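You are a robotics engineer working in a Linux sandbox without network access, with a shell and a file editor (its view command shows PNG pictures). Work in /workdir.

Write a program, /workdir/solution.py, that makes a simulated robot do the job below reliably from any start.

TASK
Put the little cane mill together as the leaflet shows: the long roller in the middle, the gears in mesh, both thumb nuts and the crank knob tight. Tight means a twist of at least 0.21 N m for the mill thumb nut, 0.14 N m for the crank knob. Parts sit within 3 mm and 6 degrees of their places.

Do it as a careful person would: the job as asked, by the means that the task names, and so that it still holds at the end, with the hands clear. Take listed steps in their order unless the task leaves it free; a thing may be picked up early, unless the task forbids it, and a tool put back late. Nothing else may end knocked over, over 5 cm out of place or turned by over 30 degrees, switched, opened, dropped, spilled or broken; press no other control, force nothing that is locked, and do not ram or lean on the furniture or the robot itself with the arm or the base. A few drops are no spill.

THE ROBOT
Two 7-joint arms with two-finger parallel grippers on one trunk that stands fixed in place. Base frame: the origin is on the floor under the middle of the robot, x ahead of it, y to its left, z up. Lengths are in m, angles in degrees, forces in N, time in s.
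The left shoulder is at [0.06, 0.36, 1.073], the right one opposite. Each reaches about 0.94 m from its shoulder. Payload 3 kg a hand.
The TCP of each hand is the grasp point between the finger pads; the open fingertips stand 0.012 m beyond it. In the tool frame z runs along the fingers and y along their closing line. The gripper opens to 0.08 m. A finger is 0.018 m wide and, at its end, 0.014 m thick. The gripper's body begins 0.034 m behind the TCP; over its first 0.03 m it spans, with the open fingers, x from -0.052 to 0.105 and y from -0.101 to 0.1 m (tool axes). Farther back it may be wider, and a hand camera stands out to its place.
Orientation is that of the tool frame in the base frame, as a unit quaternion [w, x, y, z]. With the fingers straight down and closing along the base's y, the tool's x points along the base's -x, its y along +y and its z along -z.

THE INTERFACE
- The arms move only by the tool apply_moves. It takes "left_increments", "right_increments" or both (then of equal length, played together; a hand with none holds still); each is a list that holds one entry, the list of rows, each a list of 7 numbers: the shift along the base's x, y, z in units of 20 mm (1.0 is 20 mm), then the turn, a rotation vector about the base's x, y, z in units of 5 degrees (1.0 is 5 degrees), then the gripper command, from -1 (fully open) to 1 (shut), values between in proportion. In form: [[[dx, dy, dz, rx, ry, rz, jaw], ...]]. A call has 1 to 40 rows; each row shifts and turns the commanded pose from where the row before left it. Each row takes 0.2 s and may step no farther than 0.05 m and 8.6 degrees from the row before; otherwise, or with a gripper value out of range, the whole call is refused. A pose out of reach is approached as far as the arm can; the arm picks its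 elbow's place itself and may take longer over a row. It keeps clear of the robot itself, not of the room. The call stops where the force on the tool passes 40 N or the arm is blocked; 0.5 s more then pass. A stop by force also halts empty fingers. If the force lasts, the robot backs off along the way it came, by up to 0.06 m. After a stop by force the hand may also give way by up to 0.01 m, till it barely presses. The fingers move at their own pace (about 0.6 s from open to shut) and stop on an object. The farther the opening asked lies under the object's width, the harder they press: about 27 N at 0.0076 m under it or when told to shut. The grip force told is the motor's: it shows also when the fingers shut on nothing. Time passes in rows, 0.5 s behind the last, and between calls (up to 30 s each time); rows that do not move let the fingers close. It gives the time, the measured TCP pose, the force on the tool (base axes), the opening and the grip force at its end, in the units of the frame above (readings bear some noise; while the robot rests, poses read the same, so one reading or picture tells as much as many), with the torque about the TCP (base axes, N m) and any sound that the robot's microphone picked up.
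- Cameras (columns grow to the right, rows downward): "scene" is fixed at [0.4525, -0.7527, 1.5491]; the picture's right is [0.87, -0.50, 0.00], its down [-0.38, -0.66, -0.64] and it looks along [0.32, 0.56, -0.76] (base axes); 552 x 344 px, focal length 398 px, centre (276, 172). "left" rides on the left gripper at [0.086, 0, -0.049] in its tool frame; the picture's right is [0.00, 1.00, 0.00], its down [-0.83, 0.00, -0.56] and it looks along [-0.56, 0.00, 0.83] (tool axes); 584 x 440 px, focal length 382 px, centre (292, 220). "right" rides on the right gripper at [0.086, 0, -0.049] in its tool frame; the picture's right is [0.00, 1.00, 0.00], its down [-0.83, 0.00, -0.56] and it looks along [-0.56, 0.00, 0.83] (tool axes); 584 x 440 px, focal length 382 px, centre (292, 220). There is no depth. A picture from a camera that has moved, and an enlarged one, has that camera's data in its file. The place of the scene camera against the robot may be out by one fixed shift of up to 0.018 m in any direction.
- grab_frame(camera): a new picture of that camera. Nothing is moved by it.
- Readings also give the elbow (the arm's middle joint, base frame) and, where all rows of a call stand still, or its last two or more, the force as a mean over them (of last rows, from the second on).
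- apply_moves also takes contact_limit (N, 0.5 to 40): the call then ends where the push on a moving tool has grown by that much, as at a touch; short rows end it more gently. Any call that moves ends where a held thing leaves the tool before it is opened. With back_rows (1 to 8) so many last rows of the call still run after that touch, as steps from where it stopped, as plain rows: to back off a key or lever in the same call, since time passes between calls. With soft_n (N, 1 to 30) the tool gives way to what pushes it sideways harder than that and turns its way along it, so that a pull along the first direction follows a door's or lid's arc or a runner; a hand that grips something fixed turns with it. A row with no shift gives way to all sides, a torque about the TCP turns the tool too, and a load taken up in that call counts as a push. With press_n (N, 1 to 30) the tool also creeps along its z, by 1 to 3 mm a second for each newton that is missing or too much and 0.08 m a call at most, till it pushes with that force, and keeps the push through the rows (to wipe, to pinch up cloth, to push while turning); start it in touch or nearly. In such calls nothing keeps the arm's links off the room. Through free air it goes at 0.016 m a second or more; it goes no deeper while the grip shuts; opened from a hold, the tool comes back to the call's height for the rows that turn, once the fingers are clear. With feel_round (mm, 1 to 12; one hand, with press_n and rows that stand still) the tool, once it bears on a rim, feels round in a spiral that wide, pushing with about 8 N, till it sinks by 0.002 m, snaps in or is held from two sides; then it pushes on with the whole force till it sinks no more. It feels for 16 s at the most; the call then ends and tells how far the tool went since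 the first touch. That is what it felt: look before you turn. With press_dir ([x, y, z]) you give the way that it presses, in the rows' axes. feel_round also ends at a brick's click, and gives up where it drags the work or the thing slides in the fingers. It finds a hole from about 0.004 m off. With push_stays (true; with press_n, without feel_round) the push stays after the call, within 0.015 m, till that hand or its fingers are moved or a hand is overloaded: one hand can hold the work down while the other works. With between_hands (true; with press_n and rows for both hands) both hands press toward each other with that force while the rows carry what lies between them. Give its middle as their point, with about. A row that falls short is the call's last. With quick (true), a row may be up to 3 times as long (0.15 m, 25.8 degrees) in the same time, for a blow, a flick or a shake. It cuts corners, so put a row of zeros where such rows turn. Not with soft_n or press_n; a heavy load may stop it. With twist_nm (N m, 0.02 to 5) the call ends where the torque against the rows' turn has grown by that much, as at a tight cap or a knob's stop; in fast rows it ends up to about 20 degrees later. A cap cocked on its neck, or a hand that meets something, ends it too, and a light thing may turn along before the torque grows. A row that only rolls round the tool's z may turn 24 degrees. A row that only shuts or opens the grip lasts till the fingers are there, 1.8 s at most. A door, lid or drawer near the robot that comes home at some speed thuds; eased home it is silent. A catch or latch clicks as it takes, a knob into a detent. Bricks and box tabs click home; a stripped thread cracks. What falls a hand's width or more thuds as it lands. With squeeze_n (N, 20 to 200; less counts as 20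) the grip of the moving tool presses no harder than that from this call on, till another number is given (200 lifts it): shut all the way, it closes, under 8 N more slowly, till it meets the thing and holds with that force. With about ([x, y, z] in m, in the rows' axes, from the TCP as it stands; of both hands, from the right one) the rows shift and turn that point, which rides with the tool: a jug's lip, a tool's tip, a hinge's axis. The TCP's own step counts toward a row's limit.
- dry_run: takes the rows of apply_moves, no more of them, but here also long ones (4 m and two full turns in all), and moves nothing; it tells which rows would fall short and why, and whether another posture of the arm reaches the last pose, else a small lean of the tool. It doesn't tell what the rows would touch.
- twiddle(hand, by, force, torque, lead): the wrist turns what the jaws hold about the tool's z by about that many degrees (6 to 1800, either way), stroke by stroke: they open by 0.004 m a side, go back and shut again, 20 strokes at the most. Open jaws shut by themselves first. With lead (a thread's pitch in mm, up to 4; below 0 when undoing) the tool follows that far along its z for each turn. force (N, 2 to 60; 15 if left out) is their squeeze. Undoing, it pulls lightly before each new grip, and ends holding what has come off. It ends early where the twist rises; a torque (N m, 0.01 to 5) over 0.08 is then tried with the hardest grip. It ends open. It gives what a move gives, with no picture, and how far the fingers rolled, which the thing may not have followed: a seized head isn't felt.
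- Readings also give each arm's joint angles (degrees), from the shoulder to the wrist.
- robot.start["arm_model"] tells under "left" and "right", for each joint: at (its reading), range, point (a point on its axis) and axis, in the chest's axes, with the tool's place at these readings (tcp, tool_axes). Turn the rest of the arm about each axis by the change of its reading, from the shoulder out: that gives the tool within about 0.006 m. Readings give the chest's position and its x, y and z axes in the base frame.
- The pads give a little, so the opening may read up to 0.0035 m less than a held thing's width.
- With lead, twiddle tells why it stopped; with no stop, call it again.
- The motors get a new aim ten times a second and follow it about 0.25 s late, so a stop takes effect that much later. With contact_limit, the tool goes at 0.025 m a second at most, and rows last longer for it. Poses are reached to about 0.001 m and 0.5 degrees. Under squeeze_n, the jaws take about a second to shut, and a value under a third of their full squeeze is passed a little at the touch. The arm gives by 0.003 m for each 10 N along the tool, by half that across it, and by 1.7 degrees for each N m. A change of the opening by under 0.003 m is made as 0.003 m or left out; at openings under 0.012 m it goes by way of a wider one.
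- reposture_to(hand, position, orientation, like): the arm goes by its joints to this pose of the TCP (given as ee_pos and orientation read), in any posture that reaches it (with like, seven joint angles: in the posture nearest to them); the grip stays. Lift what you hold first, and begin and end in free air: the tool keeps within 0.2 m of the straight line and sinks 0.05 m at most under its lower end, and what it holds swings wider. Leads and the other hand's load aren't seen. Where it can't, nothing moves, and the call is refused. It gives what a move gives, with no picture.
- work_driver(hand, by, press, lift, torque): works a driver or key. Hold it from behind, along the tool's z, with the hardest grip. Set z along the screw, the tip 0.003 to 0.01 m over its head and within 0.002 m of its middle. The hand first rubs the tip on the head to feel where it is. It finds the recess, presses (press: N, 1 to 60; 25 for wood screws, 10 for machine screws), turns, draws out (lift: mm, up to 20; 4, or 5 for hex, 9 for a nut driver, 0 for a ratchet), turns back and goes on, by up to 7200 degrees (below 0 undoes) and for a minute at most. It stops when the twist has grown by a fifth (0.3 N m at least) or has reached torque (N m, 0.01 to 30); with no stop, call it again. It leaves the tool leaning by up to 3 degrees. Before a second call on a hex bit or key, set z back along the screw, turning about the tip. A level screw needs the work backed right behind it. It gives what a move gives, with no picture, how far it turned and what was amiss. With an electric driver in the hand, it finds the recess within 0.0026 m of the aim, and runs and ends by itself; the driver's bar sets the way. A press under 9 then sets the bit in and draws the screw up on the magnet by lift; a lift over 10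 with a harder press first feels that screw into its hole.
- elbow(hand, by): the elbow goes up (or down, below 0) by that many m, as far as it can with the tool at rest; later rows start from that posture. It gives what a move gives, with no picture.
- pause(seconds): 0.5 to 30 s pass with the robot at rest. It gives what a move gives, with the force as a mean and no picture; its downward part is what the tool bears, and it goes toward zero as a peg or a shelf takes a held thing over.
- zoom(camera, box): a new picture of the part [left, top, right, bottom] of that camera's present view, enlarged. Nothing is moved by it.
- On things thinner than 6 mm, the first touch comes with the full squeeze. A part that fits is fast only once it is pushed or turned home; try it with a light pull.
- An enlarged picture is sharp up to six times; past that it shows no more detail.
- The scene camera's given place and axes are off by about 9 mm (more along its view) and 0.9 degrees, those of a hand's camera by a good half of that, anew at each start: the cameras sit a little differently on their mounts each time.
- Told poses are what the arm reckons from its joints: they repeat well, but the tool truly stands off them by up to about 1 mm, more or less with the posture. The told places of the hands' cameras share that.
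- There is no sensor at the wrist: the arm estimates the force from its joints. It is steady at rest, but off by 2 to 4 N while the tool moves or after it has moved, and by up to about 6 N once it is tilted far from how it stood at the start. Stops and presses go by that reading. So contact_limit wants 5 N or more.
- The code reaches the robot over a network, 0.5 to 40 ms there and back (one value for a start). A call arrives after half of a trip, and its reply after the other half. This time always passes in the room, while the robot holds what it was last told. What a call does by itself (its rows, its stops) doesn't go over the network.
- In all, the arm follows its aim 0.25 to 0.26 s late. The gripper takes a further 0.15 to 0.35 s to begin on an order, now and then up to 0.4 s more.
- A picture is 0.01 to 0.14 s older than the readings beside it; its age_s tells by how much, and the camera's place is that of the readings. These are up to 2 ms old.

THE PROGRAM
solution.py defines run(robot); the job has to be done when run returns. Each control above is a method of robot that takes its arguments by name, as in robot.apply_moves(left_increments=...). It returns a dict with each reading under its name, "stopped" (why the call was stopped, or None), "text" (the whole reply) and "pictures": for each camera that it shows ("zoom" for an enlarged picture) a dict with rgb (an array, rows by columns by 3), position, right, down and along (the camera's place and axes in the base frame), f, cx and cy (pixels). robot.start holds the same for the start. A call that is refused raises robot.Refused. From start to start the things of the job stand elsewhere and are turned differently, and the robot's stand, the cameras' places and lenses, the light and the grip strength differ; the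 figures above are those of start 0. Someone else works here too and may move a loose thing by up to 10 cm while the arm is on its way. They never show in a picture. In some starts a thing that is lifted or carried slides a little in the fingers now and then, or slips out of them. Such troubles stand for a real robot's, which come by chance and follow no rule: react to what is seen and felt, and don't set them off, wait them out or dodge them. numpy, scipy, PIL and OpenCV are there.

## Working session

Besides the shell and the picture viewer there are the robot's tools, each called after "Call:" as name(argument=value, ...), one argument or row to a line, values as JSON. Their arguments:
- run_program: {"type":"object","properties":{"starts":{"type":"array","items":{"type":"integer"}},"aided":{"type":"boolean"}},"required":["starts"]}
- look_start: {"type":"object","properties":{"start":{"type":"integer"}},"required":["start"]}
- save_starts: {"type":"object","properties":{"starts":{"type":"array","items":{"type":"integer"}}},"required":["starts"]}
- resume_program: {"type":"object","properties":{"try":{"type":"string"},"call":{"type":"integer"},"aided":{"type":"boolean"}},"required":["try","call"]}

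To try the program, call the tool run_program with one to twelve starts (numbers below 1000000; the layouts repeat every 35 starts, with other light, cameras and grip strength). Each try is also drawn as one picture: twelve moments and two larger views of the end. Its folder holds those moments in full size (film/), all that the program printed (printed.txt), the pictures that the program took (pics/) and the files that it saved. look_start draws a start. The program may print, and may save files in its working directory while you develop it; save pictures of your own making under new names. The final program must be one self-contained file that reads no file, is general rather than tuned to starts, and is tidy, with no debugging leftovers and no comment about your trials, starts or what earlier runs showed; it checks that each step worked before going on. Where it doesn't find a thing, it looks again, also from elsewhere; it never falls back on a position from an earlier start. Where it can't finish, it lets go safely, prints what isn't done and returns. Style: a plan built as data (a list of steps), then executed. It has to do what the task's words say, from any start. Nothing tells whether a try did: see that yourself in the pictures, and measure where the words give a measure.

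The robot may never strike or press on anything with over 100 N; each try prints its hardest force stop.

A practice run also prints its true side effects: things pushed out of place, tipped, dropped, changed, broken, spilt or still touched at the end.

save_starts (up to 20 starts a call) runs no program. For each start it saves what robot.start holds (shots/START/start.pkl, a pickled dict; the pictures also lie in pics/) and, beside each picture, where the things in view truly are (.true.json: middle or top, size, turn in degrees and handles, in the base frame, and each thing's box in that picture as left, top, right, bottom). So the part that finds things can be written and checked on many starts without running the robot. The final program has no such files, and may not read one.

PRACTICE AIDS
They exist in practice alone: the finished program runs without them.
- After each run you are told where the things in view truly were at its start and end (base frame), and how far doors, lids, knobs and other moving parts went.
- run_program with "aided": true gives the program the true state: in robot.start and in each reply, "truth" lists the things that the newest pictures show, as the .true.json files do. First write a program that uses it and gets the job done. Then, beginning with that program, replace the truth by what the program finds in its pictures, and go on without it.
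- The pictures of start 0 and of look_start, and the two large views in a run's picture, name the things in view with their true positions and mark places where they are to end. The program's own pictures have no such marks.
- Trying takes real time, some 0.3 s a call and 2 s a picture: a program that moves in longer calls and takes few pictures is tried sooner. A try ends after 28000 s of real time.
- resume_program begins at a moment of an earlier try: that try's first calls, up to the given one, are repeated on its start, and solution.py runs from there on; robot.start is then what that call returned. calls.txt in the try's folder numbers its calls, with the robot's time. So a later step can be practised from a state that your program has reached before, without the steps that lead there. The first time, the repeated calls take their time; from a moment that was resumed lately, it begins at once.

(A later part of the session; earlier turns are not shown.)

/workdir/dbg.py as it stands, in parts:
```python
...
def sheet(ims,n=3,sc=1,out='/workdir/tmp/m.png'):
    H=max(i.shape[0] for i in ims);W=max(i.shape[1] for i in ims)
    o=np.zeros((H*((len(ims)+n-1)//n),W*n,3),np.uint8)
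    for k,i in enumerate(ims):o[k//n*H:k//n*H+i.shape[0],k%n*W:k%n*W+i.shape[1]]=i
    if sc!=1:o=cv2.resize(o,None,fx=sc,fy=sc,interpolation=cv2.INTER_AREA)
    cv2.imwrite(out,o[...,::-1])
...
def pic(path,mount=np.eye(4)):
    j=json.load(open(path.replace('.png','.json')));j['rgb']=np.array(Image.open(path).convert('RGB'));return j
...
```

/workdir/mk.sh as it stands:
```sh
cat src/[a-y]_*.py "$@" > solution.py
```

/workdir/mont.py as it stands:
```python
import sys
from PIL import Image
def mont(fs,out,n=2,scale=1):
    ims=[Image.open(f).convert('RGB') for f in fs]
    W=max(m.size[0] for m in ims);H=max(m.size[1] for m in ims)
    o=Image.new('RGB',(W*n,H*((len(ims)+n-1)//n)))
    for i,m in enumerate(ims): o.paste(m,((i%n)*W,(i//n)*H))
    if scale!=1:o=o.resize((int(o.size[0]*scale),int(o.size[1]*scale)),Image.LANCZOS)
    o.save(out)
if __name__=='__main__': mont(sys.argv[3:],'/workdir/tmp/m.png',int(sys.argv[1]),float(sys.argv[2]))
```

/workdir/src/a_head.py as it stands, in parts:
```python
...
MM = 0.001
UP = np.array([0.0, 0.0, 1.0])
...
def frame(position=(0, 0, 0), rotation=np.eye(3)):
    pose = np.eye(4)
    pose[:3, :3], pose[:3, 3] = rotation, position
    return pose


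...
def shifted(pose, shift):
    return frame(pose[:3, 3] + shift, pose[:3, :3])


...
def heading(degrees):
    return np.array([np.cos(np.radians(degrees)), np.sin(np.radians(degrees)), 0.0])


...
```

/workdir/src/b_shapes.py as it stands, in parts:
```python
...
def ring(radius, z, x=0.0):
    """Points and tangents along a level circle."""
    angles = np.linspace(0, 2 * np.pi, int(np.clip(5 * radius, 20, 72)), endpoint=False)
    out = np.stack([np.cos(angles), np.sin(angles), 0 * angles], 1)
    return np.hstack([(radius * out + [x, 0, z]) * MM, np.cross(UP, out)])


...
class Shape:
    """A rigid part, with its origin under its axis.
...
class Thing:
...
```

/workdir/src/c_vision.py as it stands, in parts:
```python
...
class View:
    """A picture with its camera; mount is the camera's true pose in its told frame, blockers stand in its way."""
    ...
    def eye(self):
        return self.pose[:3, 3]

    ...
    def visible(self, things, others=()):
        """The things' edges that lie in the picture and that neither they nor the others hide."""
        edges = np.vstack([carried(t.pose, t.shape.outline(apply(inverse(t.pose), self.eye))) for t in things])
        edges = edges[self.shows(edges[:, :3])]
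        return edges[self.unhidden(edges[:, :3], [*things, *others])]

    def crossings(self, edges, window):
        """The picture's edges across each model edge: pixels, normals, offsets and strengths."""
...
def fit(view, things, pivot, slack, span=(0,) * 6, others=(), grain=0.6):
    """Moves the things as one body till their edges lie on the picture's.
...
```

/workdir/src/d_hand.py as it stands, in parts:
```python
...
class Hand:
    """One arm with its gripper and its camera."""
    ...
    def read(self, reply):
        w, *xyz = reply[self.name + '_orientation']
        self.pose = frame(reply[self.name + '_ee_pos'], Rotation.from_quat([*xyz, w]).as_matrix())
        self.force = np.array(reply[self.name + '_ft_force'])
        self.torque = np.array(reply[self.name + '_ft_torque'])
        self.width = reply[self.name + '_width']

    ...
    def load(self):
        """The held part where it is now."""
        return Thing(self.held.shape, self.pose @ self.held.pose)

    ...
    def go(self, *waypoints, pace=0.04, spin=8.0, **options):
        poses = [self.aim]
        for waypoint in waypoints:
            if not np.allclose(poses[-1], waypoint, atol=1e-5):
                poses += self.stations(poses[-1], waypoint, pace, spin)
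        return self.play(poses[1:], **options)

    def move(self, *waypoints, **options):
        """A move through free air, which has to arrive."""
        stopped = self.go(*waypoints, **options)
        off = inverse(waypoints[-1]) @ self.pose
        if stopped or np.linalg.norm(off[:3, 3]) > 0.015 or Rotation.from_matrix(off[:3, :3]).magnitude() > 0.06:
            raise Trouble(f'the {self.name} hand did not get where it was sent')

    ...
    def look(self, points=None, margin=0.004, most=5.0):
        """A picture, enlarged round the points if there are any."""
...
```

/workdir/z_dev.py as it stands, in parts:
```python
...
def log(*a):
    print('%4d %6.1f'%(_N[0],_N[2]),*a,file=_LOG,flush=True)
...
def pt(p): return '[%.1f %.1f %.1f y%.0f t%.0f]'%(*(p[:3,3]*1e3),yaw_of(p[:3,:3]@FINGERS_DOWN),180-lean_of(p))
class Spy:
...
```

Call:
run_program(
  starts=[5,3,10,12,13,15],
)

```text
start 5: the program ran to its end; ended at 509 s after 398 calls; force stops 0; side effects: none; picture: runs/027_start5/film.png
truly, at the start (base frame, m): cane mill base middle [0.821, -0.142, 0.799], turned -93.0 degrees; mill bush middle [0.78, 0.235, 0.743], turned -90.0 degrees; mill bush middle [0.72, 0.235, 0.743], turned -90.0 degrees; short mill roller middle [0.86, 0.235, 0.797], turned -90.0 degrees; mill gear middle [0.65, 0.235, 0.741], turned -90.0 degrees; mill bush middle [0.807, 0.163, 0.743], turned 14.0 degrees; mill bush middle [0.727, 0.173, 0.743], turned 33.0 degrees; long mill roller middle [0.86, 0.065, 0.81], turned -90.0 degrees; mill gear middle [0.65, 0.15, 0.741], turned -90.0 degrees; mill bush middle [0.781, 0.086, 0.743], turned -55.0 degrees; mill bush middle [0.72, 0.065, 0.743], turned -90.0 degrees; short mill roller middle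 [0.86, 0.15, 0.797], turned -90.0 degrees; mill gear middle [0.65, 0.065, 0.741], turned -90.0 degrees; mill spacer middle [0.878, -0.469, 0.78], turned -86.0 degrees; mill spacer middle [0.882, -0.529, 0.78], turned -86.0 degrees; mill top plate middle [0.749, -0.432, 0.747], turned -86.0 degrees
truly, at the end (base frame, m): cane mill base middle [0.665, -0.117, 0.799], turned -126.0 degrees; mill bush middle [0.78, 0.235, 0.743], turned -90.0 degrees; short mill roller middle [0.645, -0.156, 0.813], turned -141.0 degrees; mill gear middle [0.65, 0.235, 0.741], turned -90.0 degrees; mill bush middle [0.807, 0.163, 0.743], turned 14.0 degrees; long mill roller middle [0.672, -0.123, 0.826], turned -125.0 degrees; mill gear middle [0.65, 0.15, 0.741], turned -90.0 degrees; mill bush middle [0.781, 0.086, 0.743], turned -55.0 degrees; short mill roller middle [0.695, -0.088, 0.813], turned -112.0 degrees; mill gear middle [0.65, 0.065, 0.741], turned -90.0 degrees; mill spacer middle [0.613, -0.202, 0.794], turned -67.0 degrees; mill spacer middle [0.73, -0.041, 0.794], turned -53.0 degrees; mill thumb nut middle [0.658, -0.353, 0.741], turned -86.0 degrees; mill thumb nut middle [0.664, -0.437, 0.741], turned -86.0 degrees; mill roller tray middle [0.755, 0.15, 0.741], turned -90.0 degrees; cane mill leaflet middle [1.075, -0.127, 0.863], turned -93.0 degrees

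start 3: the program ran to its end; ended at 1738 s after 794 calls; force stops 0; side effects: none; picture: runs/027_start3/film.png
truly, at the start (base frame, m): cane mill base middle [0.771, -0.033, 0.799], turned -145.0 degrees; mill bush middle [0.781, 0.329, 0.743], turned -89.0 degrees; mill bush middle [0.721, 0.329, 0.743], turned -89.0 degrees; short mill roller middle [0.861, 0.33, 0.797], turned -89.0 degrees; mill gear middle [0.651, 0.328, 0.741], turned -89.0 degrees; mill bush middle [0.81, 0.214, 0.743], turned 42.0 degrees; mill bush middle [0.715, 0.257, 0.743], turned -56.0 degrees; long mill roller middle [0.863, 0.16, 0.81], turned -89.0 degrees; mill gear middle [0.652, 0.243, 0.741], turned -89.0 degrees; mill bush middle [0.783, 0.159, 0.743], turned -89.0 degrees; mill bush middle [0.723, 0.159, 0.743], turned -89.0 degrees; short mill roller middle [0.862, 0.245, 0.797], turned -89.0 degrees; mill gear middle [0.653, 0.158, 0.741], turned -89.0 degrees; mill spacer middle [0.874, -0.358, 0.78], turned -87.0 degrees; mill spacer middle [0.878, -0.418, 0.78], turned -87.0 degrees; mill top plate middle [0.745, -0.32, 0.747], turned -87.0 degrees
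truly, at the end (base frame, m): cane mill base middle [0.677, -0.032, 0.799], turned 174.0 degrees; short mill roller middle [0.718, -0.045, 0.813], turned 121.0 degrees; mill gear middle [0.677, -0.041, 0.865], turned 54.0 degrees; mill bush middle [0.719, -0.045, 0.849], turned -72.0 degrees; long mill roller middle [0.677, -0.041, 0.827], turned -42.0 degrees; mill gear middle [0.718, -0.045, 0.865], turned 126.0 degrees; mill bush middle [0.676, -0.04, 0.849], turned 28.0 degrees; short mill roller middle [0.635, -0.035, 0.814], turned 85.0 degrees; mill gear middle [0.635, -0.034, 0.865], turned 90.0 degrees; mill spacer middle [0.775, -0.051, 0.794], turned -51.0 degrees; mill spacer middle [0.576, -0.03, 0.794], turned -43.0 degrees; mill top plate middle [0.676, -0.04, 0.845], turned -6.0 degrees; mill crank middle [0.647, -0.019, 0.904], turned 143.0 degrees; mill thumb nut middle [0.576, -0.03, 0.857], turned -92.0 degrees; mill thumb nut middle [0.775, -0.05, 0.857], turned -91.0 degrees; crank knob middle [0.677, -0.041, 0.895], turned -100.0 degrees

start 10: the program ran to its end; ended at 303 s after 231 calls; force stops 0; side effects: none; picture: runs/027_start10/film.png
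truly, at the start (base frame, m): cane mill base middle [0.805, -0.091, 0.799], turned 11.0 degrees; mill bush middle [0.78, 0.235, 0.743], turned -90.0 degrees; mill bush middle [0.72, 0.235, 0.743], turned -90.0 degrees; short mill roller middle [0.86, 0.235, 0.797], turned -90.0 degrees; mill gear middle [0.65, 0.235, 0.741], turned -90.0 degrees; mill bush middle [0.795, 0.119, 0.743], turned -90.0 degrees; mill bush middle [0.727, 0.109, 0.743], turned 151.0 degrees; long mill roller middle [0.86, 0.065, 0.81], turned -90.0 degrees; mill gear middle [0.65, 0.15, 0.741], turned -90.0 degrees; mill bush middle [0.792, 0.065, 0.743], turned 105.0 degrees; mill bush middle [0.72, 0.065, 0.743], turned -90.0 degrees; short mill roller middle [0.86, 0.15, 0.797], turned -90.0 degrees; mill gear middle [0.65, 0.065, 0.741], turned -90.0 degrees; mill spacer middle [0.877, -0.469, 0.78], turned -85.0 degrees; mill spacer middle [0.882, -0.529, 0.78], turned -85.0 degrees; mill top plate middle [0.747, -0.435, 0.747], turned -85.0 degrees
truly, at the end (base frame, m): cane mill base middle [0.668, -0.133, 0.799], turned 55.0 degrees; mill bush middle [0.637, -0.163, 0.759], turned -140.0 degrees; short mill roller middle [0.859, 0.235, 0.797], turned -89.0 degrees; mill gear middle [0.65, 0.235, 0.741], turned -90.0 degrees; short mill roller middle [0.86, 0.15, 0.797], turned -90.0 degrees; mill gear middle [0.65, 0.065, 0.741], turned -90.0 degrees; mill spacer middle [0.877, -0.469, 0.78], turned -85.0 degrees; mill spacer middle [0.882, -0.529, 0.78], turned -85.0 degrees; mill top plate middle [0.747, -0.435, 0.747], turned -85.0 degrees; mill crank middle [0.808, -0.366, 0.766], turned -85.0 degrees; mill thumb nut middle [0.655, -0.357, 0.741], turned -85.0 degrees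; mill thumb nut middle [0.662, -0.441, 0.741], turned -85.0 degrees; crank knob middle [0.669, -0.526, 0.742], turned -85.0 degrees; mill roller tray middle [0.755, 0.15, 0.741], turned -90.0 degrees; small yellow t-shirt middle [1.087, 0.248, 0.764], its own corners (two of the hem, then the upper outer ends) [[1.017, 0.248, 0.732], [1.074, 0.248, 0.731], [1.115, 0.155, 0.731], [1.027, 0.33, 0.735]], the middle of its top edge [1.178, 0.242, 0.732], 21% lying open; mill gear tray middle [0.762, -0.433, 0.743], turned -85.0 degrees

start 12: the program ran to its end; ended at 270 s after 219 calls; force stops 0; side effects: none; picture: runs/027_start12/film.png
truly, at the start (base frame, m): cane mill base middle [0.771, 0.011, 0.799], turned -91.0 degrees; mill bush middle [0.77, 0.391, 0.743], turned -86.0 degrees; mill bush middle [0.711, 0.387, 0.743], turned -86.0 degrees; short mill roller middle [0.85, 0.396, 0.797], turned -86.0 degrees; mill gear middle [0.641, 0.382, 0.741], turned -86.0 degrees; mill bush middle [0.792, 0.337, 0.743], turned 104.0 degrees; mill bush middle [0.716, 0.302, 0.743], turned -86.0 degrees; long mill roller middle [0.861, 0.226, 0.81], turned -86.0 degrees; mill gear middle [0.646, 0.298, 0.741], turned -86.0 degrees; mill bush middle [0.781, 0.221, 0.743], turned -86.0 degrees; mill bush middle [0.721, 0.217, 0.743], turned -86.0 degrees; short mill roller middle [0.856, 0.311, 0.797], turned -86.0 degrees; mill gear middle [0.652, 0.213, 0.741], turned -86.0 degrees; mill spacer middle [0.848, -0.353, 0.78], turned -98.0 degrees; mill spacer middle [0.84, -0.412, 0.78], turned -98.0 degrees; mill top plate middle [0.728, -0.29, 0.747], turned -98.0 degrees
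truly, at the end (base frame, m): cane mill base middle [0.713, 0.019, 0.799], turned -61.0 degrees; mill bush middle [0.701, 0.059, 0.759], turned -117.0 degrees; mill bush middle [0.711, 0.387, 0.743], turned -86.0 degrees; short mill roller middle [0.85, 0.396, 0.797], turned -86.0 degrees; mill gear middle [0.641, 0.382, 0.741], turned -86.0 degrees; mill bush middle [0.721, 0.024, 0.759], turned 61.0 degrees; mill bush middle [0.716, 0.302, 0.743], turned -86.0 degrees; long mill roller middle [0.861, 0.226, 0.81], turned -86.0 degrees; mill gear middle [0.646, 0.298, 0.741], turned -86.0 degrees; mill bush middle [0.781, 0.221, 0.743], turned -86.0 degrees; mill bush middle [0.742, -0.014, 0.759], turned -135.0 degrees; short mill roller middle [0.856, 0.311, 0.797], turned -86.0 degrees; mill gear middle [0.652, 0.213, 0.741], turned -86.0 degrees; mill spacer middle [0.848, -0.353, 0.78], turned -98.0 degrees; mill spacer middle [0.84, -0.412, 0.78], turned -98.0 degrees; mill top plate middle [0.728, -0.29, 0.747], turned -98.0 degrees

start 13: the program ran to its end; ended at 190 s after 155 calls; force stops 0; side effects: none; picture: runs/027_start13/film.png
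truly, at the start (base frame, m): cane mill base middle [0.782, 0.017, 0.799], turned -86.0 degrees; mill bush middle [0.78, 0.385, 0.743], turned -90.0 degrees; mill bush middle [0.72, 0.385, 0.743], turned -90.0 degrees; short mill roller middle [0.86, 0.385, 0.797], turned -90.0 degrees; mill gear middle [0.65, 0.385, 0.741], turned -90.0 degrees; mill bush middle [0.78, 0.3, 0.743], turned -90.0 degrees; mill bush middle [0.758, 0.342, 0.743], turned 180.0 degrees; long mill roller middle [0.86, 0.215, 0.81], turned -90.0 degrees; mill gear middle [0.65, 0.3, 0.741], turned -90.0 degrees; mill bush middle [0.78, 0.215, 0.743], turned -90.0 degrees; mill bush middle [0.72, 0.215, 0.743], turned -90.0 degrees; short mill roller middle [0.86, 0.3, 0.797], turned -90.0 degrees; mill gear middle [0.65, 0.215, 0.741], turned -90.0 degrees; mill spacer middle [0.878, -0.312, 0.78], turned -86.0 degrees; mill spacer middle [0.882, -0.372, 0.78], turned -86.0 degrees; mill top plate middle [0.748, -0.276, 0.747], turned -86.0 degrees
truly, at the end (base frame, m): cane mill base middle [0.697, 0.024, 0.799], turned -52.0 degrees; mill bush middle [0.78, 0.386, 0.743], turned -91.0 degrees; mill bush middle [0.7, 0.312, 0.743], turned -98.0 degrees; short mill roller middle [0.86, 0.386, 0.797], turned -90.0 degrees; mill gear middle [0.65, 0.388, 0.741], turned -90.0 degrees; mill bush middle [0.779, 0.301, 0.743], turned -91.0 degrees; mill bush middle [0.758, 0.344, 0.743], turned 179.0 degrees; long mill roller middle [0.859, 0.216, 0.81], turned -90.0 degrees; mill gear middle [0.649, 0.303, 0.741], turned -90.0 degrees; mill bush middle [0.779, 0.216, 0.743], turned -91.0 degrees; short mill roller middle [0.859, 0.301, 0.797], turned -90.0 degrees; mill spacer middle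 [0.878, -0.312, 0.78], turned -86.0 degrees; mill spacer middle [0.882, -0.372, 0.78], turned -86.0 degrees; mill top plate middle [0.748, -0.276, 0.747], turned -86.0 degrees; mill crank middle [0.811, -0.208, 0.766], turned -86.0 degrees; mill thumb nut middle [0.658, -0.196, 0.741], turned -86.0 degrees

start 15: the program ran to its end; ended at 244 s after 179 calls; force stops 1, the hardest at 40 N; side effects: none; picture: runs/027_start15/film.png
truly, at the start (base frame, m): cane mill base middle [0.755, -0.129, 0.799], turned 176.0 degrees; mill bush middle [0.779, 0.255, 0.743], turned -91.0 degrees; mill bush middle [0.719, 0.256, 0.743], turned -91.0 degrees; short mill roller middle [0.859, 0.255, 0.797], turned -91.0 degrees; mill gear middle [0.649, 0.256, 0.741], turned -91.0 degrees; mill bush middle [0.79, 0.196, 0.743], turned -16.0 degrees; mill bush middle [0.806, 0.136, 0.743], turned 122.0 degrees; long mill roller middle [0.858, 0.085, 0.81], turned -91.0 degrees; mill gear middle [0.648, 0.171, 0.741], turned -91.0 degrees; mill bush middle [0.798, 0.087, 0.743], turned 66.0 degrees; mill bush middle [0.718, 0.086, 0.743], turned -91.0 degrees; short mill roller middle [0.858, 0.17, 0.797], turned -91.0 degrees; mill gear middle [0.648, 0.086, 0.741], turned -91.0 degrees; mill spacer middle [0.857, -0.475, 0.78], turned -92.0 degrees; mill spacer middle [0.855, -0.535, 0.78], turned -92.0 degrees; mill top plate middle [0.732, -0.425, 0.747], turned -92.0 degrees
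truly, at the end (base frame, m): cane mill base middle [0.672, -0.056, 0.799], turned 170.0 degrees; mill bush middle [0.779, 0.255, 0.743], turned -91.0 degrees; short mill roller middle [0.859, 0.255, 0.797], turned -91.0 degrees; mill bush middle [0.79, 0.196, 0.743], turned -16.0 degrees; mill bush middle [0.806, 0.136, 0.743], turned 122.0 degrees; long mill roller middle [0.858, 0.085, 0.81], turned -91.0 degrees; mill bush middle [0.798, 0.087, 0.743], turned 66.0 degrees; short mill roller middle [0.858, 0.17, 0.797], turned -91.0 degrees; mill gear middle [0.648, 0.086, 0.741], turned -91.0 degrees; mill spacer middle [0.857, -0.475, 0.78], turned -92.0 degrees; mill spacer middle [0.855, -0.535, 0.78], turned -92.0 degrees; mill top plate middle [0.732, -0.425, 0.747], turned -92.0 degrees; mill crank middle [0.802, -0.364, 0.766], turned -92.0 degrees; mill thumb nut middle [0.651, -0.337, 0.741], turned -92.0 degrees; mill thumb nut middle [0.647, -0.422, 0.741], turned -92.0 degrees; crank knob middle [0.644, -0.507, 0.742], turned -92.0 degrees
```

```bash
cd /workdir && cat > L.sh <<'E'
# sh L.sh RUN_startN [lines]: tail of a log
cat runs/$1*/log.txt | grep -v "^  File\|^    \S\|~~~\|\^^^" | tail -n ${2:-12} | sed 's/; the commanded pose is now the measured one//; s/(the readings are from after the stop)//' | cut -c1-${3:-190}
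E
for s in 5 10 12 13 15; do echo "== $s"; sh L.sh 027_start$s/ 9; done 2>&1 | head -70
```

```text
== 5
cat: 'runs/027_start5/*/log.txt': No such file or directory
== 10
cat: 'runs/027_start10/*/log.txt': No such file or directory
== 12
cat: 'runs/027_start12/*/log.txt': No such file or directory
== 13
cat: 'runs/027_start13/*/log.txt': No such file or directory
== 15
cat: 'runs/027_start15/*/log.txt': No such file or directory
```

```bash
cd /workdir && grep -n -A22 "STEP 16" runs/027_start3/log.txt | cut -c1-420 | head -30; echo ...;  grep -A30 "STEP 24" runs/027_start3/log.txt | cut -c1-420; cat runs/027_start3/printed.txt | tail
```

```text
160: 491  636.4 STEP 16 tighten the thumb nut at -100 mm real 582
161- 491  636.4    range 63.52159306199232 -76.47840693800768
162- 496  639.9    fit __call__ thumb nut 0.98 d [-0.4 -1.1 -1.5] [0. 0. 0.] [775.7 -49.8 855.6 y25.2 l0.0]
163- 497  639.9    height 6.5
164- 501  709.0    ! twiddle {'hand': 'right', 'by': 1500, 'lead': 1.25, 'torque': 0.273}  fingers rolled: 1000.0 | strokes: 7
165- 501  709.0    after [775.4 -49.8 868.3 y-87 t1] 0.0446
166- 506  715.7    fit __call__ thumb nut 1.00 d [-0.1 -0.2 -2.8] [-0.  0. -0.] [775.7 -50.0 852.8 y25.2 l0.0]
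167- 507  715.7    height 3.7
168- 511  785.6    ! twiddle {'hand': 'right', 'by': 1500, 'lead': 1.25, 'torque': 0.273}  fingers rolled: 1000.0 | strokes: 7
169- 511  785.6    after [775.4 -49.7 864.3 y-87 t1] 0.0454
170- 516  792.4    fit __call__ thumb nut 0.95 d [ 0.3  0.2 -4.8] [ 0.  0. -0.] [775.9 -49.7 848.0 y25.2 l0.0]
171- 517  792.4    height -1.1
172- 521  833.6    ! twiddle {'hand': 'right', 'by': 1500, 'lead': 1.25, 'torque': 0.273} the twist at the wrist rose to the torque asked for fingers rolled: 180.0 | strokes: 5 | stopped: the twist at the wrist rose to the torque asked for
173- 521  833.6    after [775.8 -50.2 862.8 y43 t0] 0.0457
174- 526  838.2    fit __call__ thumb nut 0.95 d [ 0.1 -0.5  0.7] [ 0.  0. -0.] [776.2 -50.1 848.6 y25.2 l0.0]
175- 527  838.2    height -0.5
176- 527  838.2 STEP 17 fit the thumb nut at +100 mm, 128 mm up real 746
177- 532  843.8    fit refit base 0.65 d [ 0.3 -2.1 -0.6] [-0.2 -0.1 -0.6] [675.5 -38.8 728.3 y174.6 l0.2]
178- 533  843.8    fit refit base 0.56 d [0.2 0.3 0.7] [0. 0. 0.] [675.5 -39.5 729.2 y174.7 l0.0]
179- 538  849.4    fit take thumb nut 0.98 d [ 0.8 -0.6  0.5] [ 0. -0.  0.] [656.0 -239.9 732.6 y6.5 l0.0]
180- 543  854.8    grip w 29.2 F 44 [655.7 -240.3 747.8 y7 t0]
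181- 548  860.4    fit gauge thumb nut 0.96 d [ 0.1 -0.2  0.3] [ 0.1 -0.  -0. ] [576.8 -30.0 877.7 y24.6 l0.3]
182- 548  860.4    fit gauge thumb nut 0.96 d [ 0.1 -0.2  0.3] [ 0.1 -0.  -0. ] [576.8 -30.0 877.7 y24.6 l0.3]
...
 735 1243.7 STEP 24 tighten the crank knob at +0 mm real 1033
 735 1243.7    range 217.4414154091846 -72.5585845908154
 740 1250.3    fit __call__ crank knob 0.82 d [ 1.3 -0.3  1. ] [ 0. -0. -0.] [677.4 -39.9 893.5 y25.3 l0.0]
 741 1250.3    height 7.0
 745 1320.3    ! twiddle {'hand': 'right', 'by': 1500, 'lead': 1.0, 'torque': 0.18200000000000002}  fingers rolled: 1160.0 | strokes: 7
 745 1320.3    after [676.7 -41.1 909.8 y-93 t1] 0.0418
 750 1331.0    fit __call__ crank knob 0.84 d [-0.2 -0.8 -3.4] [ 0.  0. -0.] [677.6 -40.6 890.1 y25.3 l0.0]
 751 1331.0    height 3.6
 755 1401.1    ! twiddle {'hand': 'right', 'by': 1500, 'lead': 1.0, 'torque': 0.18200000000000002}  fingers rolled: 1160.0 | strokes: 7
 755 1401.1    after [677.6 -40.1 905.9 y-93 t1] 0.0425
 760 1411.8    fit __call__ crank knob 0.83 d [ 0.1  0.1 -3.8] [ 0. -0. -0.] [677.7 -40.5 886.3 y25.3 l0.0]
 761 1411.8    height -0.2
 763 1482.3    ! twiddle {'hand': 'right', 'by': 1500, 'lead': 1.0, 'torque': 0.18200000000000002}  fingers rolled: 1160.0 | strokes: 7
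 763 1482.3    after [677.1 -40.8 906.3 y-92 t0] 0.0428
 768 1493.1    fit __call__ crank knob 0.81 d [ 0.1 -0.   0.4] [-0.  0.  0.] [677.8 -40.5 886.8 y25.3 l0.0]
 769 1493.1    height 0.2
 773 1568.2    ! twiddle {'hand': 'right', 'by': 1500, 'lead': 1.0, 'torque': 0.18200000000000002}  fingers rolled: 1160.0 | strokes: 7
 773 1568.2    after [677.1 -38.4 904.2 y-92 t1] 0.0428
 778 1579.0    fit __call__ crank knob 0.79 d [0.2 1.2 0.1] [-0.  0.  0.] [677.4 -39.3 886.8 y25.3 l0.0]
 779 1579.0    height 0.3
 783 1652.3    ! twiddle {'hand': 'right', 'by': 1500, 'lead': 1.0, 'torque': 0.18200000000000002}  fingers rolled: 1160.0 | strokes: 7
 783 1652.3    after [676.3 -38.7 904.6 y-92 t1] 0.0432
 788 1663.1    fit __call__ crank knob 0.86 d [-0.5  0.5  0.3] [ 0.  0. -0.] [676.8 -39.0 887.1 y25.3 l0.0]
 789 1663.1    height 0.6
 793 1736.7    ! twiddle {'hand': 'right', 'by': 1500, 'lead': 1.0, 'torque': 0.18200000000000002}  fingers rolled: 1160.0 | strokes: 7
 793 1736.7    after [676.7 -40.8 906.8 y-93 t1] 0.0428
 794 1738.2 END real 1763
```

```bash
cd /workdir && sed -i 's#runs/$1\*/log.txt#runs/$1/log.txt#' L.sh; for s in 5 10 12 13 15; do echo "== $s"; sh L.sh 027_start$s 8 170; done 2>&1; grep "twiddle" runs/027_start3/log.txt | sed -n 4,7p | cut -c60-260
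```

```text
== 5
 381  487.4    in hand [ 1.4 -0.2  1.7] w 19.6
 386  499.7    lower short 1.5 dxy [ 0.2 -0.1] dF [-5.4 -3.  11.5] [733.2 -40.8 840.7 y23 t20]
 390  503.4    fit check spacer 0.92 d [-0.9 -0.7  0.8] [ 0.  -0.2  0. ] [732.0 -42.1 746.0 y23.4 l0.2]
 390  503.4 STEP 11 fit the top plate at +0 mm, 110 mm up real 444
 395  507.9    fit refit base 0.50 d [-1.9  0.7  1.1] [-0.7 -0.3  0.4] [672.9 -123.1 728.2 y53.9 l0.7]
 395  507.9 Traceback (most recent call last):
<run_path>.Trouble: the mill is not where it was

== 10
 216  290.5    fit refit base 0.70 d [ 0.3 -0.6  0.3] [-0.4  0.1 -0. ] [662.7 -128.6 730.5 y54.8 l0.4]
 217  290.5    fit refit base 0.80 d [-0.1 -0.1  0.2] [-0. -0. -0.] [662.5 -128.6 730.8 y54.8 l0.0]
 222  296.5    fit take short roller 0.87 d [-2.   0.1 -0. ] [ 0.  0. -1.] [861.0 235.9 736.2 y-0.4 l0.0]
 227  301.6    grip w 9.5 F 26 [861.3 236.3 857.4 y-0 t18]
 228  303.0    ! apply_moves {} stopped in row 4 (left hand): the held thing left the tool; the commanded p 
 228  303.0 28, in take
<run_path>.Trouble: the short roller slipped out of the fingers

== 12
 206  259.4    fit refit base 0.68 d [ 0.9 -0.   0.4] [-0.  -0.  -0.1] [720.7 23.1 730.0 y119.0 l0.0]
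 207  259.4    fit refit base 0.80 d [-1.1 -0.3  0. ] [-0.   0.   0.1] [721.4 22.3 730.0 y119.1 l0.0]
 212  264.9    fit take short roller 0.88 d [-0.8 -0.5  0.8] [ 0.   0.  -0.7] [850.8 395.1 735.6 y3.5 l0.0]
 215  268.6    grip w 9.5 F 22 [850.8 395.4 856.6 y4 t12]
 216  270.1    ! apply_moves {} stopped in row 4 (left hand): the held thing left the tool; the commanded p 
 216  270.1 28, in take
<run_path>.Trouble: the short roller slipped out of the fingers

== 13
 140  164.4    tow [704.3 29.7 729.0 y127.6 l0.0] short -11.5 room 38.4 None
 140  164.4 STEP 3 fit the bush at -42 mm, 20 mm up real 155
 146  182.8    fit refit base 0.82 d [0.2 1.2 0.7] [ 0.1 -0.   0.1] [703.1 29.1 729.8 y127.7 l0.1]
 147  182.8    fit refit base 0.85 d [-0.3 -0.2  0.5] [ 0. -0. -0.] [703.4 29.0 730.3 y127.7 l0.0]
 152  189.5    fit take bush 0.15 d [ 0.4 -4.3 -0. ] [-0. -0. -0.] [719.7 380.0 735.8 y3.0 l0.0]
 152  189.5 Traceback (most recent call last):
<run_path>.Trouble: the bush is no longer where it was

== 15
 164  222.1    tow [670.2 -65.1 730.8 y170.6 l0.0] short -0.3 room 8.0 None
 164  222.1 STEP 3 fit the bush at -42 mm, 20 mm up real 205
 170  238.9    fit refit base 0.72 d [-0.3 -0.4 -1.3] [ 0.1 -0.  -0.2] [670.5 -64.6 729.5 y170.4 l0.1]
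 171  238.9    fit refit base 0.84 d [-0.6 -0.1 -0.3] [0.  0.  0.1] [671.1 -64.6 729.2 y170.5 l0.0]
 176  244.2    fit take bush 0.00 d [ 0.2 -0.1 -0.3] [ 0. -0.  0.] [717.1 85.6 734.4 y-26.9 l0.0]
 176  244.2 Traceback (most recent call last):
<run_path>.Trouble: the bush is no longer where it was

d': 1.25, 'torque': 0.273}  fingers rolled: 1010.0 | strokes: 7
d': 1.25, 'torque': 0.273}  fingers rolled: 1010.0 | strokes: 7
d': 1.25, 'torque': 0.273} the twist at the wrist rose to the torque asked for fingers rolled: 204.0 | strokes: 4 | stopped: the twist at the wrist rose to the torque asked for
d': 1.0, 'torque': 0.18200000000000002}  fingers rolled: 1160.0 | strokes: 7
```

```bash
cd /workdir && grep -B3 -A3 "!" runs/027_start15/log.txt | cut -c1-200 | head -20; sed -n '213,217p' runs/027_start12/calls.txt | cut -c1-200
cat > tmp/tail.py <<'E'
def run(robot):
    spy=Spy(robot); st=robot.start
    import glob
    spy.start=_pickle.load(open('/workdir/runs/027_start12/start.pkl','rb'))
    h=Hand(spy,'left'); h.read(st); h.aim=h.pose; h.opening=0; f0=h.force
    for k in range(14):
        s=h.go(shifted(h.aim,0.0025*UP),pace=0.008)
        log(pt(h.pose),np.round(h.force-f0,1),'w %.1f'%(h.width*1e3),h.reply['left_finger_force'],s)
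        if k%3==0: h.look()
E
sh mk.sh z_dev.py tmp/tail.py
```

```text
 115  137.4    tow [697.6 -113.7 730.2 y160.7 l0.0] short 52.4 room 36.0 (-1, array([23., 87.,  0.]))
 120  146.3    fit refit base 0.94 d [ 0.6 -0.6  0.6] [ 0.2 -0.5  0. ] [697.0 -112.9 730.8 y160.7 l0.5]
 123  151.3    grip w 9.7 F 41 [791.8 -145.6 843.1 y-10 t24]
 124  153.1    ! apply_moves {} stopped in row 7 (right hand): the force on the tool passed its limit at 40 
 130  158.6    tow [702.0 -108.1 730.2 y164.5 l0.0] short 51.9 room 40.0 (-1, array([21., 77.,  0.]))
 135  167.7    fit refit base 0.96 d [ 0.4 -0.7  0.5] [ 0.1 -0.5  0.1] [701.5 -107.3 730.7 y164.5 l0.5]
 138  172.9    grip w 9.8 F 40 [798.3 -133.4 843.5 y-10 t24]
213 266.0 s apply_moves
214 267.5 s apply_moves
215 268.6 s apply_moves
216 270.1 s apply_moves
217 270.2 s grab_frame
```

Call:
resume_program(
  try="027_start12",
  call=215,
)

```text
start 12: the program ran to its end; ended at 279 s after 19 calls; force stops 0; side effects: none; picture: runs/028_start12/film.png
truly, at the start (base frame, m): cane mill base middle [0.771, 0.011, 0.799], turned -91.0 degrees; mill bush middle [0.77, 0.391, 0.743], turned -86.0 degrees; mill bush middle [0.711, 0.387, 0.743], turned -86.0 degrees; short mill roller middle [0.85, 0.396, 0.797], turned -86.0 degrees; mill gear middle [0.641, 0.382, 0.741], turned -86.0 degrees; mill bush middle [0.792, 0.337, 0.743], turned 104.0 degrees; mill bush middle [0.716, 0.302, 0.743], turned -86.0 degrees; long mill roller middle [0.861, 0.226, 0.81], turned -86.0 degrees; mill gear middle [0.646, 0.298, 0.741], turned -86.0 degrees; mill bush middle [0.781, 0.221, 0.743], turned -86.0 degrees; mill bush middle [0.721, 0.217, 0.743], turned -86.0 degrees; short mill roller middle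 [0.856, 0.311, 0.797], turned -86.0 degrees; mill gear middle [0.652, 0.213, 0.741], turned -86.0 degrees; mill spacer middle [0.848, -0.353, 0.78], turned -98.0 degrees; mill spacer middle [0.84, -0.412, 0.78], turned -98.0 degrees; mill top plate middle [0.728, -0.29, 0.747], turned -98.0 degrees
truly, at the end (base frame, m): cane mill base middle [0.713, 0.019, 0.799], turned -61.0 degrees; mill bush middle [0.701, 0.059, 0.759], turned -117.0 degrees; mill bush middle [0.711, 0.387, 0.743], turned -86.0 degrees; short mill roller middle [0.851, 0.396, 0.797], turned -86.0 degrees; mill gear middle [0.641, 0.382, 0.741], turned -86.0 degrees; mill bush middle [0.721, 0.024, 0.759], turned 61.0 degrees; mill bush middle [0.716, 0.302, 0.743], turned -86.0 degrees; long mill roller middle [0.861, 0.226, 0.81], turned -86.0 degrees; mill gear middle [0.646, 0.298, 0.741], turned -86.0 degrees; mill bush middle [0.781, 0.221, 0.743], turned -86.0 degrees; mill bush middle [0.742, -0.014, 0.759], turned -135.0 degrees; short mill roller middle [0.856, 0.311, 0.797], turned -86.0 degrees; mill gear middle [0.652, 0.213, 0.741], turned -86.0 degrees; mill spacer middle [0.848, -0.353, 0.78], turned -98.0 degrees; mill spacer middle [0.84, -0.412, 0.78], turned -98.0 degrees; mill top plate middle [0.728, -0.29, 0.747], turned -98.0 degrees
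```

```bash
cd /workdir && cat runs/028_start12/log.txt | cut -c1-170; ls runs/028_start12/pics | grep png | tail -6
```

```text
   1  269.3 [850.8 395.3 856.5 y4 t12] [ 0.1 -0.2 -3.5] w 9.5 22.0 None
   3  270.1 [850.9 395.4 859.3 y4 t12] [ 0.2  0.6 -4.3] w 9.5 21.8 None
   4  270.8 [851.0 395.3 862.5 y4 t12] [ 0.3  0.8 -4.4] w 9.5 21.9 None
   5  271.5 [850.8 394.9 865.8 y4 t12] [-0.1 -0.3 -4.7] w 9.5 22.7 None
   7  272.3 [851.0 395.2 868.4 y4 t12] [ 0.4  0.4 -4.6] w 9.5 22.0 None
   8  273.0 [851.1 395.3 871.3 y4 t12] [ 0.8  1.1 -4.3] w 9.5 22.2 None
   9  273.7 [851.2 395.2 872.9 y4 t12] [ 0.8  0.6 -4.3] w 9.5 22.0 None
  11  274.5 [851.2 395.1 875.6 y4 t12] [ 0.8  0.4 -4.4] w 9.5 21.9 None
  12  275.2 [851.2 395.3 878.1 y4 t12] [ 0.9  0.1 -4.4] w 9.5 22.2 None
  13  275.9 [851.2 395.2 880.8 y4 t12] [ 0.8  0.6 -4.5] w 9.5 22.0 None
  15  277.1    ! apply_moves {} stopped in row 1 (left hand): the held thing left the tool; the commanded p 
  15  277.1 [851.0 395.5 883.5 y4 t12] [ 1.7  1.2 -0.3] w 0.0 16.8 stopped in row 1 (left hand): the held thing left the tool; the commanded pose is now the measured one
  16  277.8 [850.9 395.3 886.2 y4 t12] [1.8 1.3 0. ] w 0.0 16.0 None
  17  278.5 [850.7 395.5 888.6 y4 t12] [1.8 1.5 0. ] w 0.0 16.2 None
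  19  279.2 [851.0 395.4 891.3 y4 t12] [ 1.7  1.4 -0.5] w 0.0 16.5 None
251_left.png
255_left.png
259_left.png
263_left.png
267_left.png
```

```bash
cd /workdir && grep -A22 "STEP 2 " runs/027_start15/log.txt | cut -c1-150 | grep -v "fit refit"; for s in 5 3 10 12 13; do grep -c "tow " runs/027_start$s/log.txt; done; python3 mont.py 3 0.62 $(ls runs/027_start15/o0120* runs/027_start15/o0135*) runs/027_start5/o0395*
```

```text
  95  100.3 STEP 2 draw the base within reach real 118
  99  111.9    tow [754.3 -138.6 730.2 y176.4 l0.0] short 108.6 room 72.8 (1, array([-57.,  57.,   0.]))
 107  126.2    grip w 9.7 F 40 [653.8 -130.9 842.6 y40 t0]
 115  137.4    tow [697.6 -113.7 730.2 y160.7 l0.0] short 52.4 room 36.0 (-1, array([23., 87.,  0.]))
 123  151.3    grip w 9.7 F 41 [791.8 -145.6 843.1 y-10 t24]
 124  153.1    ! apply_moves {} stopped in row 7 (right hand): the force on the tool passed its limit at 40 
 130  158.6    tow [702.0 -108.1 730.2 y164.5 l0.0] short 51.9 room 40.0 (-1, array([21., 77.,  0.]))
 138  172.9    grip w 9.8 F 40 [798.3 -133.4 843.5 y-10 t24]
 146  185.4    tow [720.9 -71.5 729.9 y5.5 l0.0] short 40.4 room 32.0 (-1, array([-52.,  30.,   0.]))
 155  204.8    grip w 9.8 F 40 [621.0 -79.9 842.1 y-120 t0]
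 164  222.1    tow [670.2 -65.1 730.8 y170.6 l0.0] short -0.3 room 8.0 None
 164  222.1 STEP 3 fit the bush at -42 mm, 20 mm up real 205
 176  244.2    fit take bush 0.00 d [ 0.2 -0.1 -0.3] [ 0. -0.  0.] [717.1 85.6 734.4 y-26.9 l0.0]
 176  244.2 Traceback (most recent call last):
  File "solution.py", line 1473, in dev_run
    step(b)
    ~~~~^^^
5
3
3
2
3
```

View /workdir/tmp/m.png

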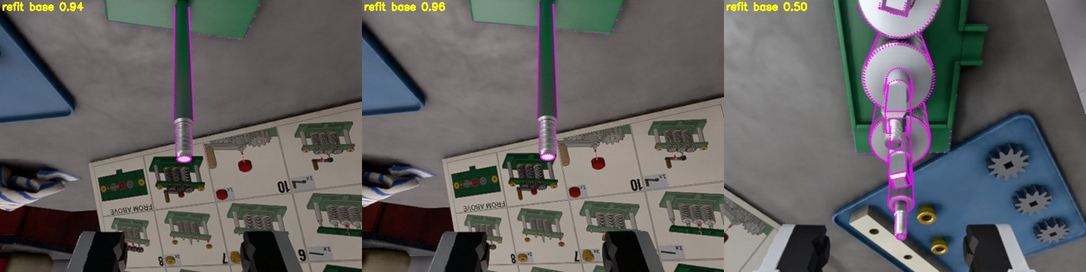

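```bash
cd /workdir && cat >> dbg.py <<'E'
import zlib,os,collections
SH={s.name:s for s in list(globals().values()) if isinstance(s,Shape)}
def records(pattern):
    for folder in sorted(glob.glob('/workdir/runs/'+pattern)):
        if not os.path.exists(folder+'/fits.pkl'): continue
        if os.path.exists(folder+'/crc.pkl'): crc=pickle.load(open(folder+'/crc.pkl','rb'))
        else:
            crc={zlib.crc32(np.array(Image.open(p).convert('RGB')).tobytes()):p for p in glob.glob(folder+'/pics/*.png')}; pickle.dump(crc,open(folder+'/crc.pkl','wb'))
        f=open(folder+'/fits.pkl','rb')
        while True:
            try: r=pickle.load(f)
            except Exception: break
            if r['crc'] in crc:
                r['path']=crc[r['crc']]; r['run']=os.path.basename(folder)
                r['things']=[Thing(SH[n],p) for n,p in r['things']]; r['others']=[Thing(SH[n],p) for n,p in r['others']]
                yield r
def view_of(r):
    v=View(pic(r['path'])); v.pose=r['pose']; v.blockers=[Thing(Shape('f',[ring(1,0)],boxes=b/MM),p) for b,p in r['blockers']]; return v
def refit_rec(r,v=None,move=np.eye(4)):
    return fit(v or view_of(r),[Thing(t.shape,move@t.pose) for t in r['things']],move@r['pivot'],r['slack'],r['span'],r['others'],r['grain'])
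E
cat > bench1.py <<'E'
from dbg import *
import sys
rng=np.random.default_rng(1); S=collections.defaultdict(lambda:([],[]))
for r in records(sys.argv[1]):
    who=r['who'][-1]
    if who in('recognise','adjust_mount') or r['who'][0] in('spot_base',) or r['share']<0.2: continue
    if who=='gauge' and r['span'][0]>5: continue
    v=view_of(r); key=(who+('0' if not any(r['span']) else ''),r['things'][0].shape.name)
    S[key][0].append(refit_rec(r,v)[1])
    S[key][1].append(refit_rec(r,v,frame(heading(rng.uniform(0,360))*rng.uniform(.012,.02)))[1])
for k,(a,b) in sorted(S.items()): print('%-28s n%3d present min %.2f med %.2f | displaced med %.2f max %.2f'%(' '.join(k),len(a),min(a),np.median(a),np.median(b),max(b)))
E
time python3 bench1.py '027_*'
```

```text
__call__ crank knob          n  6 present min 0.79 med 0.82 | displaced med 0.20 max 0.37
__call__ thumb nut           n  8 present min 0.95 med 0.96 | displaced med 0.17 max 0.32
check bush                   n 15 present min 0.94 med 1.00 | displaced med 0.23 max 0.41
check crank                  n  1 present min 0.81 med 0.81 | displaced med 0.23 max 0.23
check crank knob             n  1 present min 0.88 med 0.88 | displaced med 0.32 max 0.32
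check gear                   n  3 present min 0.99 med 1.00 | displaced med 0.23 max 0.24
check long roller            n  2 present min 0.75 med 0.82 | displaced med 0.28 max 0.33
check short roller           n  4 present min 0.87 med 0.91 | displaced med 0.20 max 0.37
check spacer                 n  4 present min 0.88 med 0.93 | displaced med 0.26 max 0.31
check thumb nut              n  2 present min 0.98 med 0.99 | displaced med 0.15 max 0.16
check top plate              n  1 present min 0.89 med 0.89 | displaced med 0.27 max 0.27
gauge bush                   n 15 present min 0.84 med 0.89 | displaced med 0.30 max 0.57
gauge crank                  n  1 present min 0.93 med 0.93 | displaced med 0.46 max 0.46
gauge crank knob             n  1 present min 0.81 med 0.81 | displaced med 0.19 max 0.19
gauge gear                   n  3 present min 0.99 med 1.00 | displaced med 0.24 max 0.28
gauge long roller            n  2 present min 0.84 med 0.85 | displaced med 0.28 max 0.37
gauge short roller           n  4 present min 0.76 med 0.79 | displaced med 0.26 max 0.34
gauge spacer                 n  4 present min 0.84 med 0.86 | displaced med 0.31 max 0.39
gauge thumb nut              n  2 present min 0.96 med 0.96 | displaced med 0.29 max 0.34
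gauge top plate              n  1 present min 0.81 med 0.81 | displaced med 0.37 max 0.37
refit base                   n 53 present min 0.50 med 0.77 | displaced med 0.28 max 0.82
refit0 base                  n 36 present min 0.56 med 0.80 | displaced med 0.19 max 0.45
sight long roller            n  2 present min 0.99 med 0.99 | displaced med 0.24 max 0.28
sight short roller           n  2 present min 0.88 med 0.93 | displaced med 0.57 max 0.72
take bush                    n 15 present min 0.99 med 0.99 | displaced med 0.23 max 0.45
take crank                   n  1 present min 0.91 med 0.91 | displaced med 0.40 max 0.40
take crank knob              n  1 present min 0.92 med 0.92 | displaced med 0.12 max 0.12
take gear                    n  3 present min 1.00 med 1.00 | displaced med 0.18 max 0.21
take long roller             n  2 present min 0.86 med 0.87 | displaced med 0.27 max 0.29
take short roller            n  6 present min 0.82 med 0.87 | displaced med 0.24 max 0.58
take spacer                  n  4 present min 0.85 med 0.89 | displaced med 0.37 max 0.40
take thumb nut               n  2 present min 0.98 med 0.99 | displaced med 0.14 max 0.16
take top plate               n  1 present min 0.97 med 0.97 | displaced med 0.23 max 0.23
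real	0m50.638s
user	0m45.475s
sys	0m6.395s
```

```bash
cd /workdir && cat > t.py <<'E'
from dbg import *
R=[r for r in records('027_*') if r['who']==['sight','refit'] and any(r['span'])]
R.sort(key=lambda r:r['share']); ims=[]
for r in R[1:8:2]:
    v=view_of(r); T=[Thing(t.shape,r['m']@t.pose) for t in r['things']]; e=v.visible(T)
    px,n,off,st=v.crossings(e,2.1); hit=((np.abs(off)<1.1)&(st>.28)).any(1); im=v.rgb.copy()
    for u,h in zip(px,hit): cv2.circle(im,(int(u[0]*16-8),int(u[1]*16-8)),10,(0,255,255) if h else (255,0,0),-1,cv2.LINE_AA,4)
    cv2.putText(im,'%s %.2f'%(r['run'],r['share']),(3,16),0,.55,(255,255,0),2); ims.append(im)
sheet(ims,2)
E
python3 t.py
```

```text
(no output)
```

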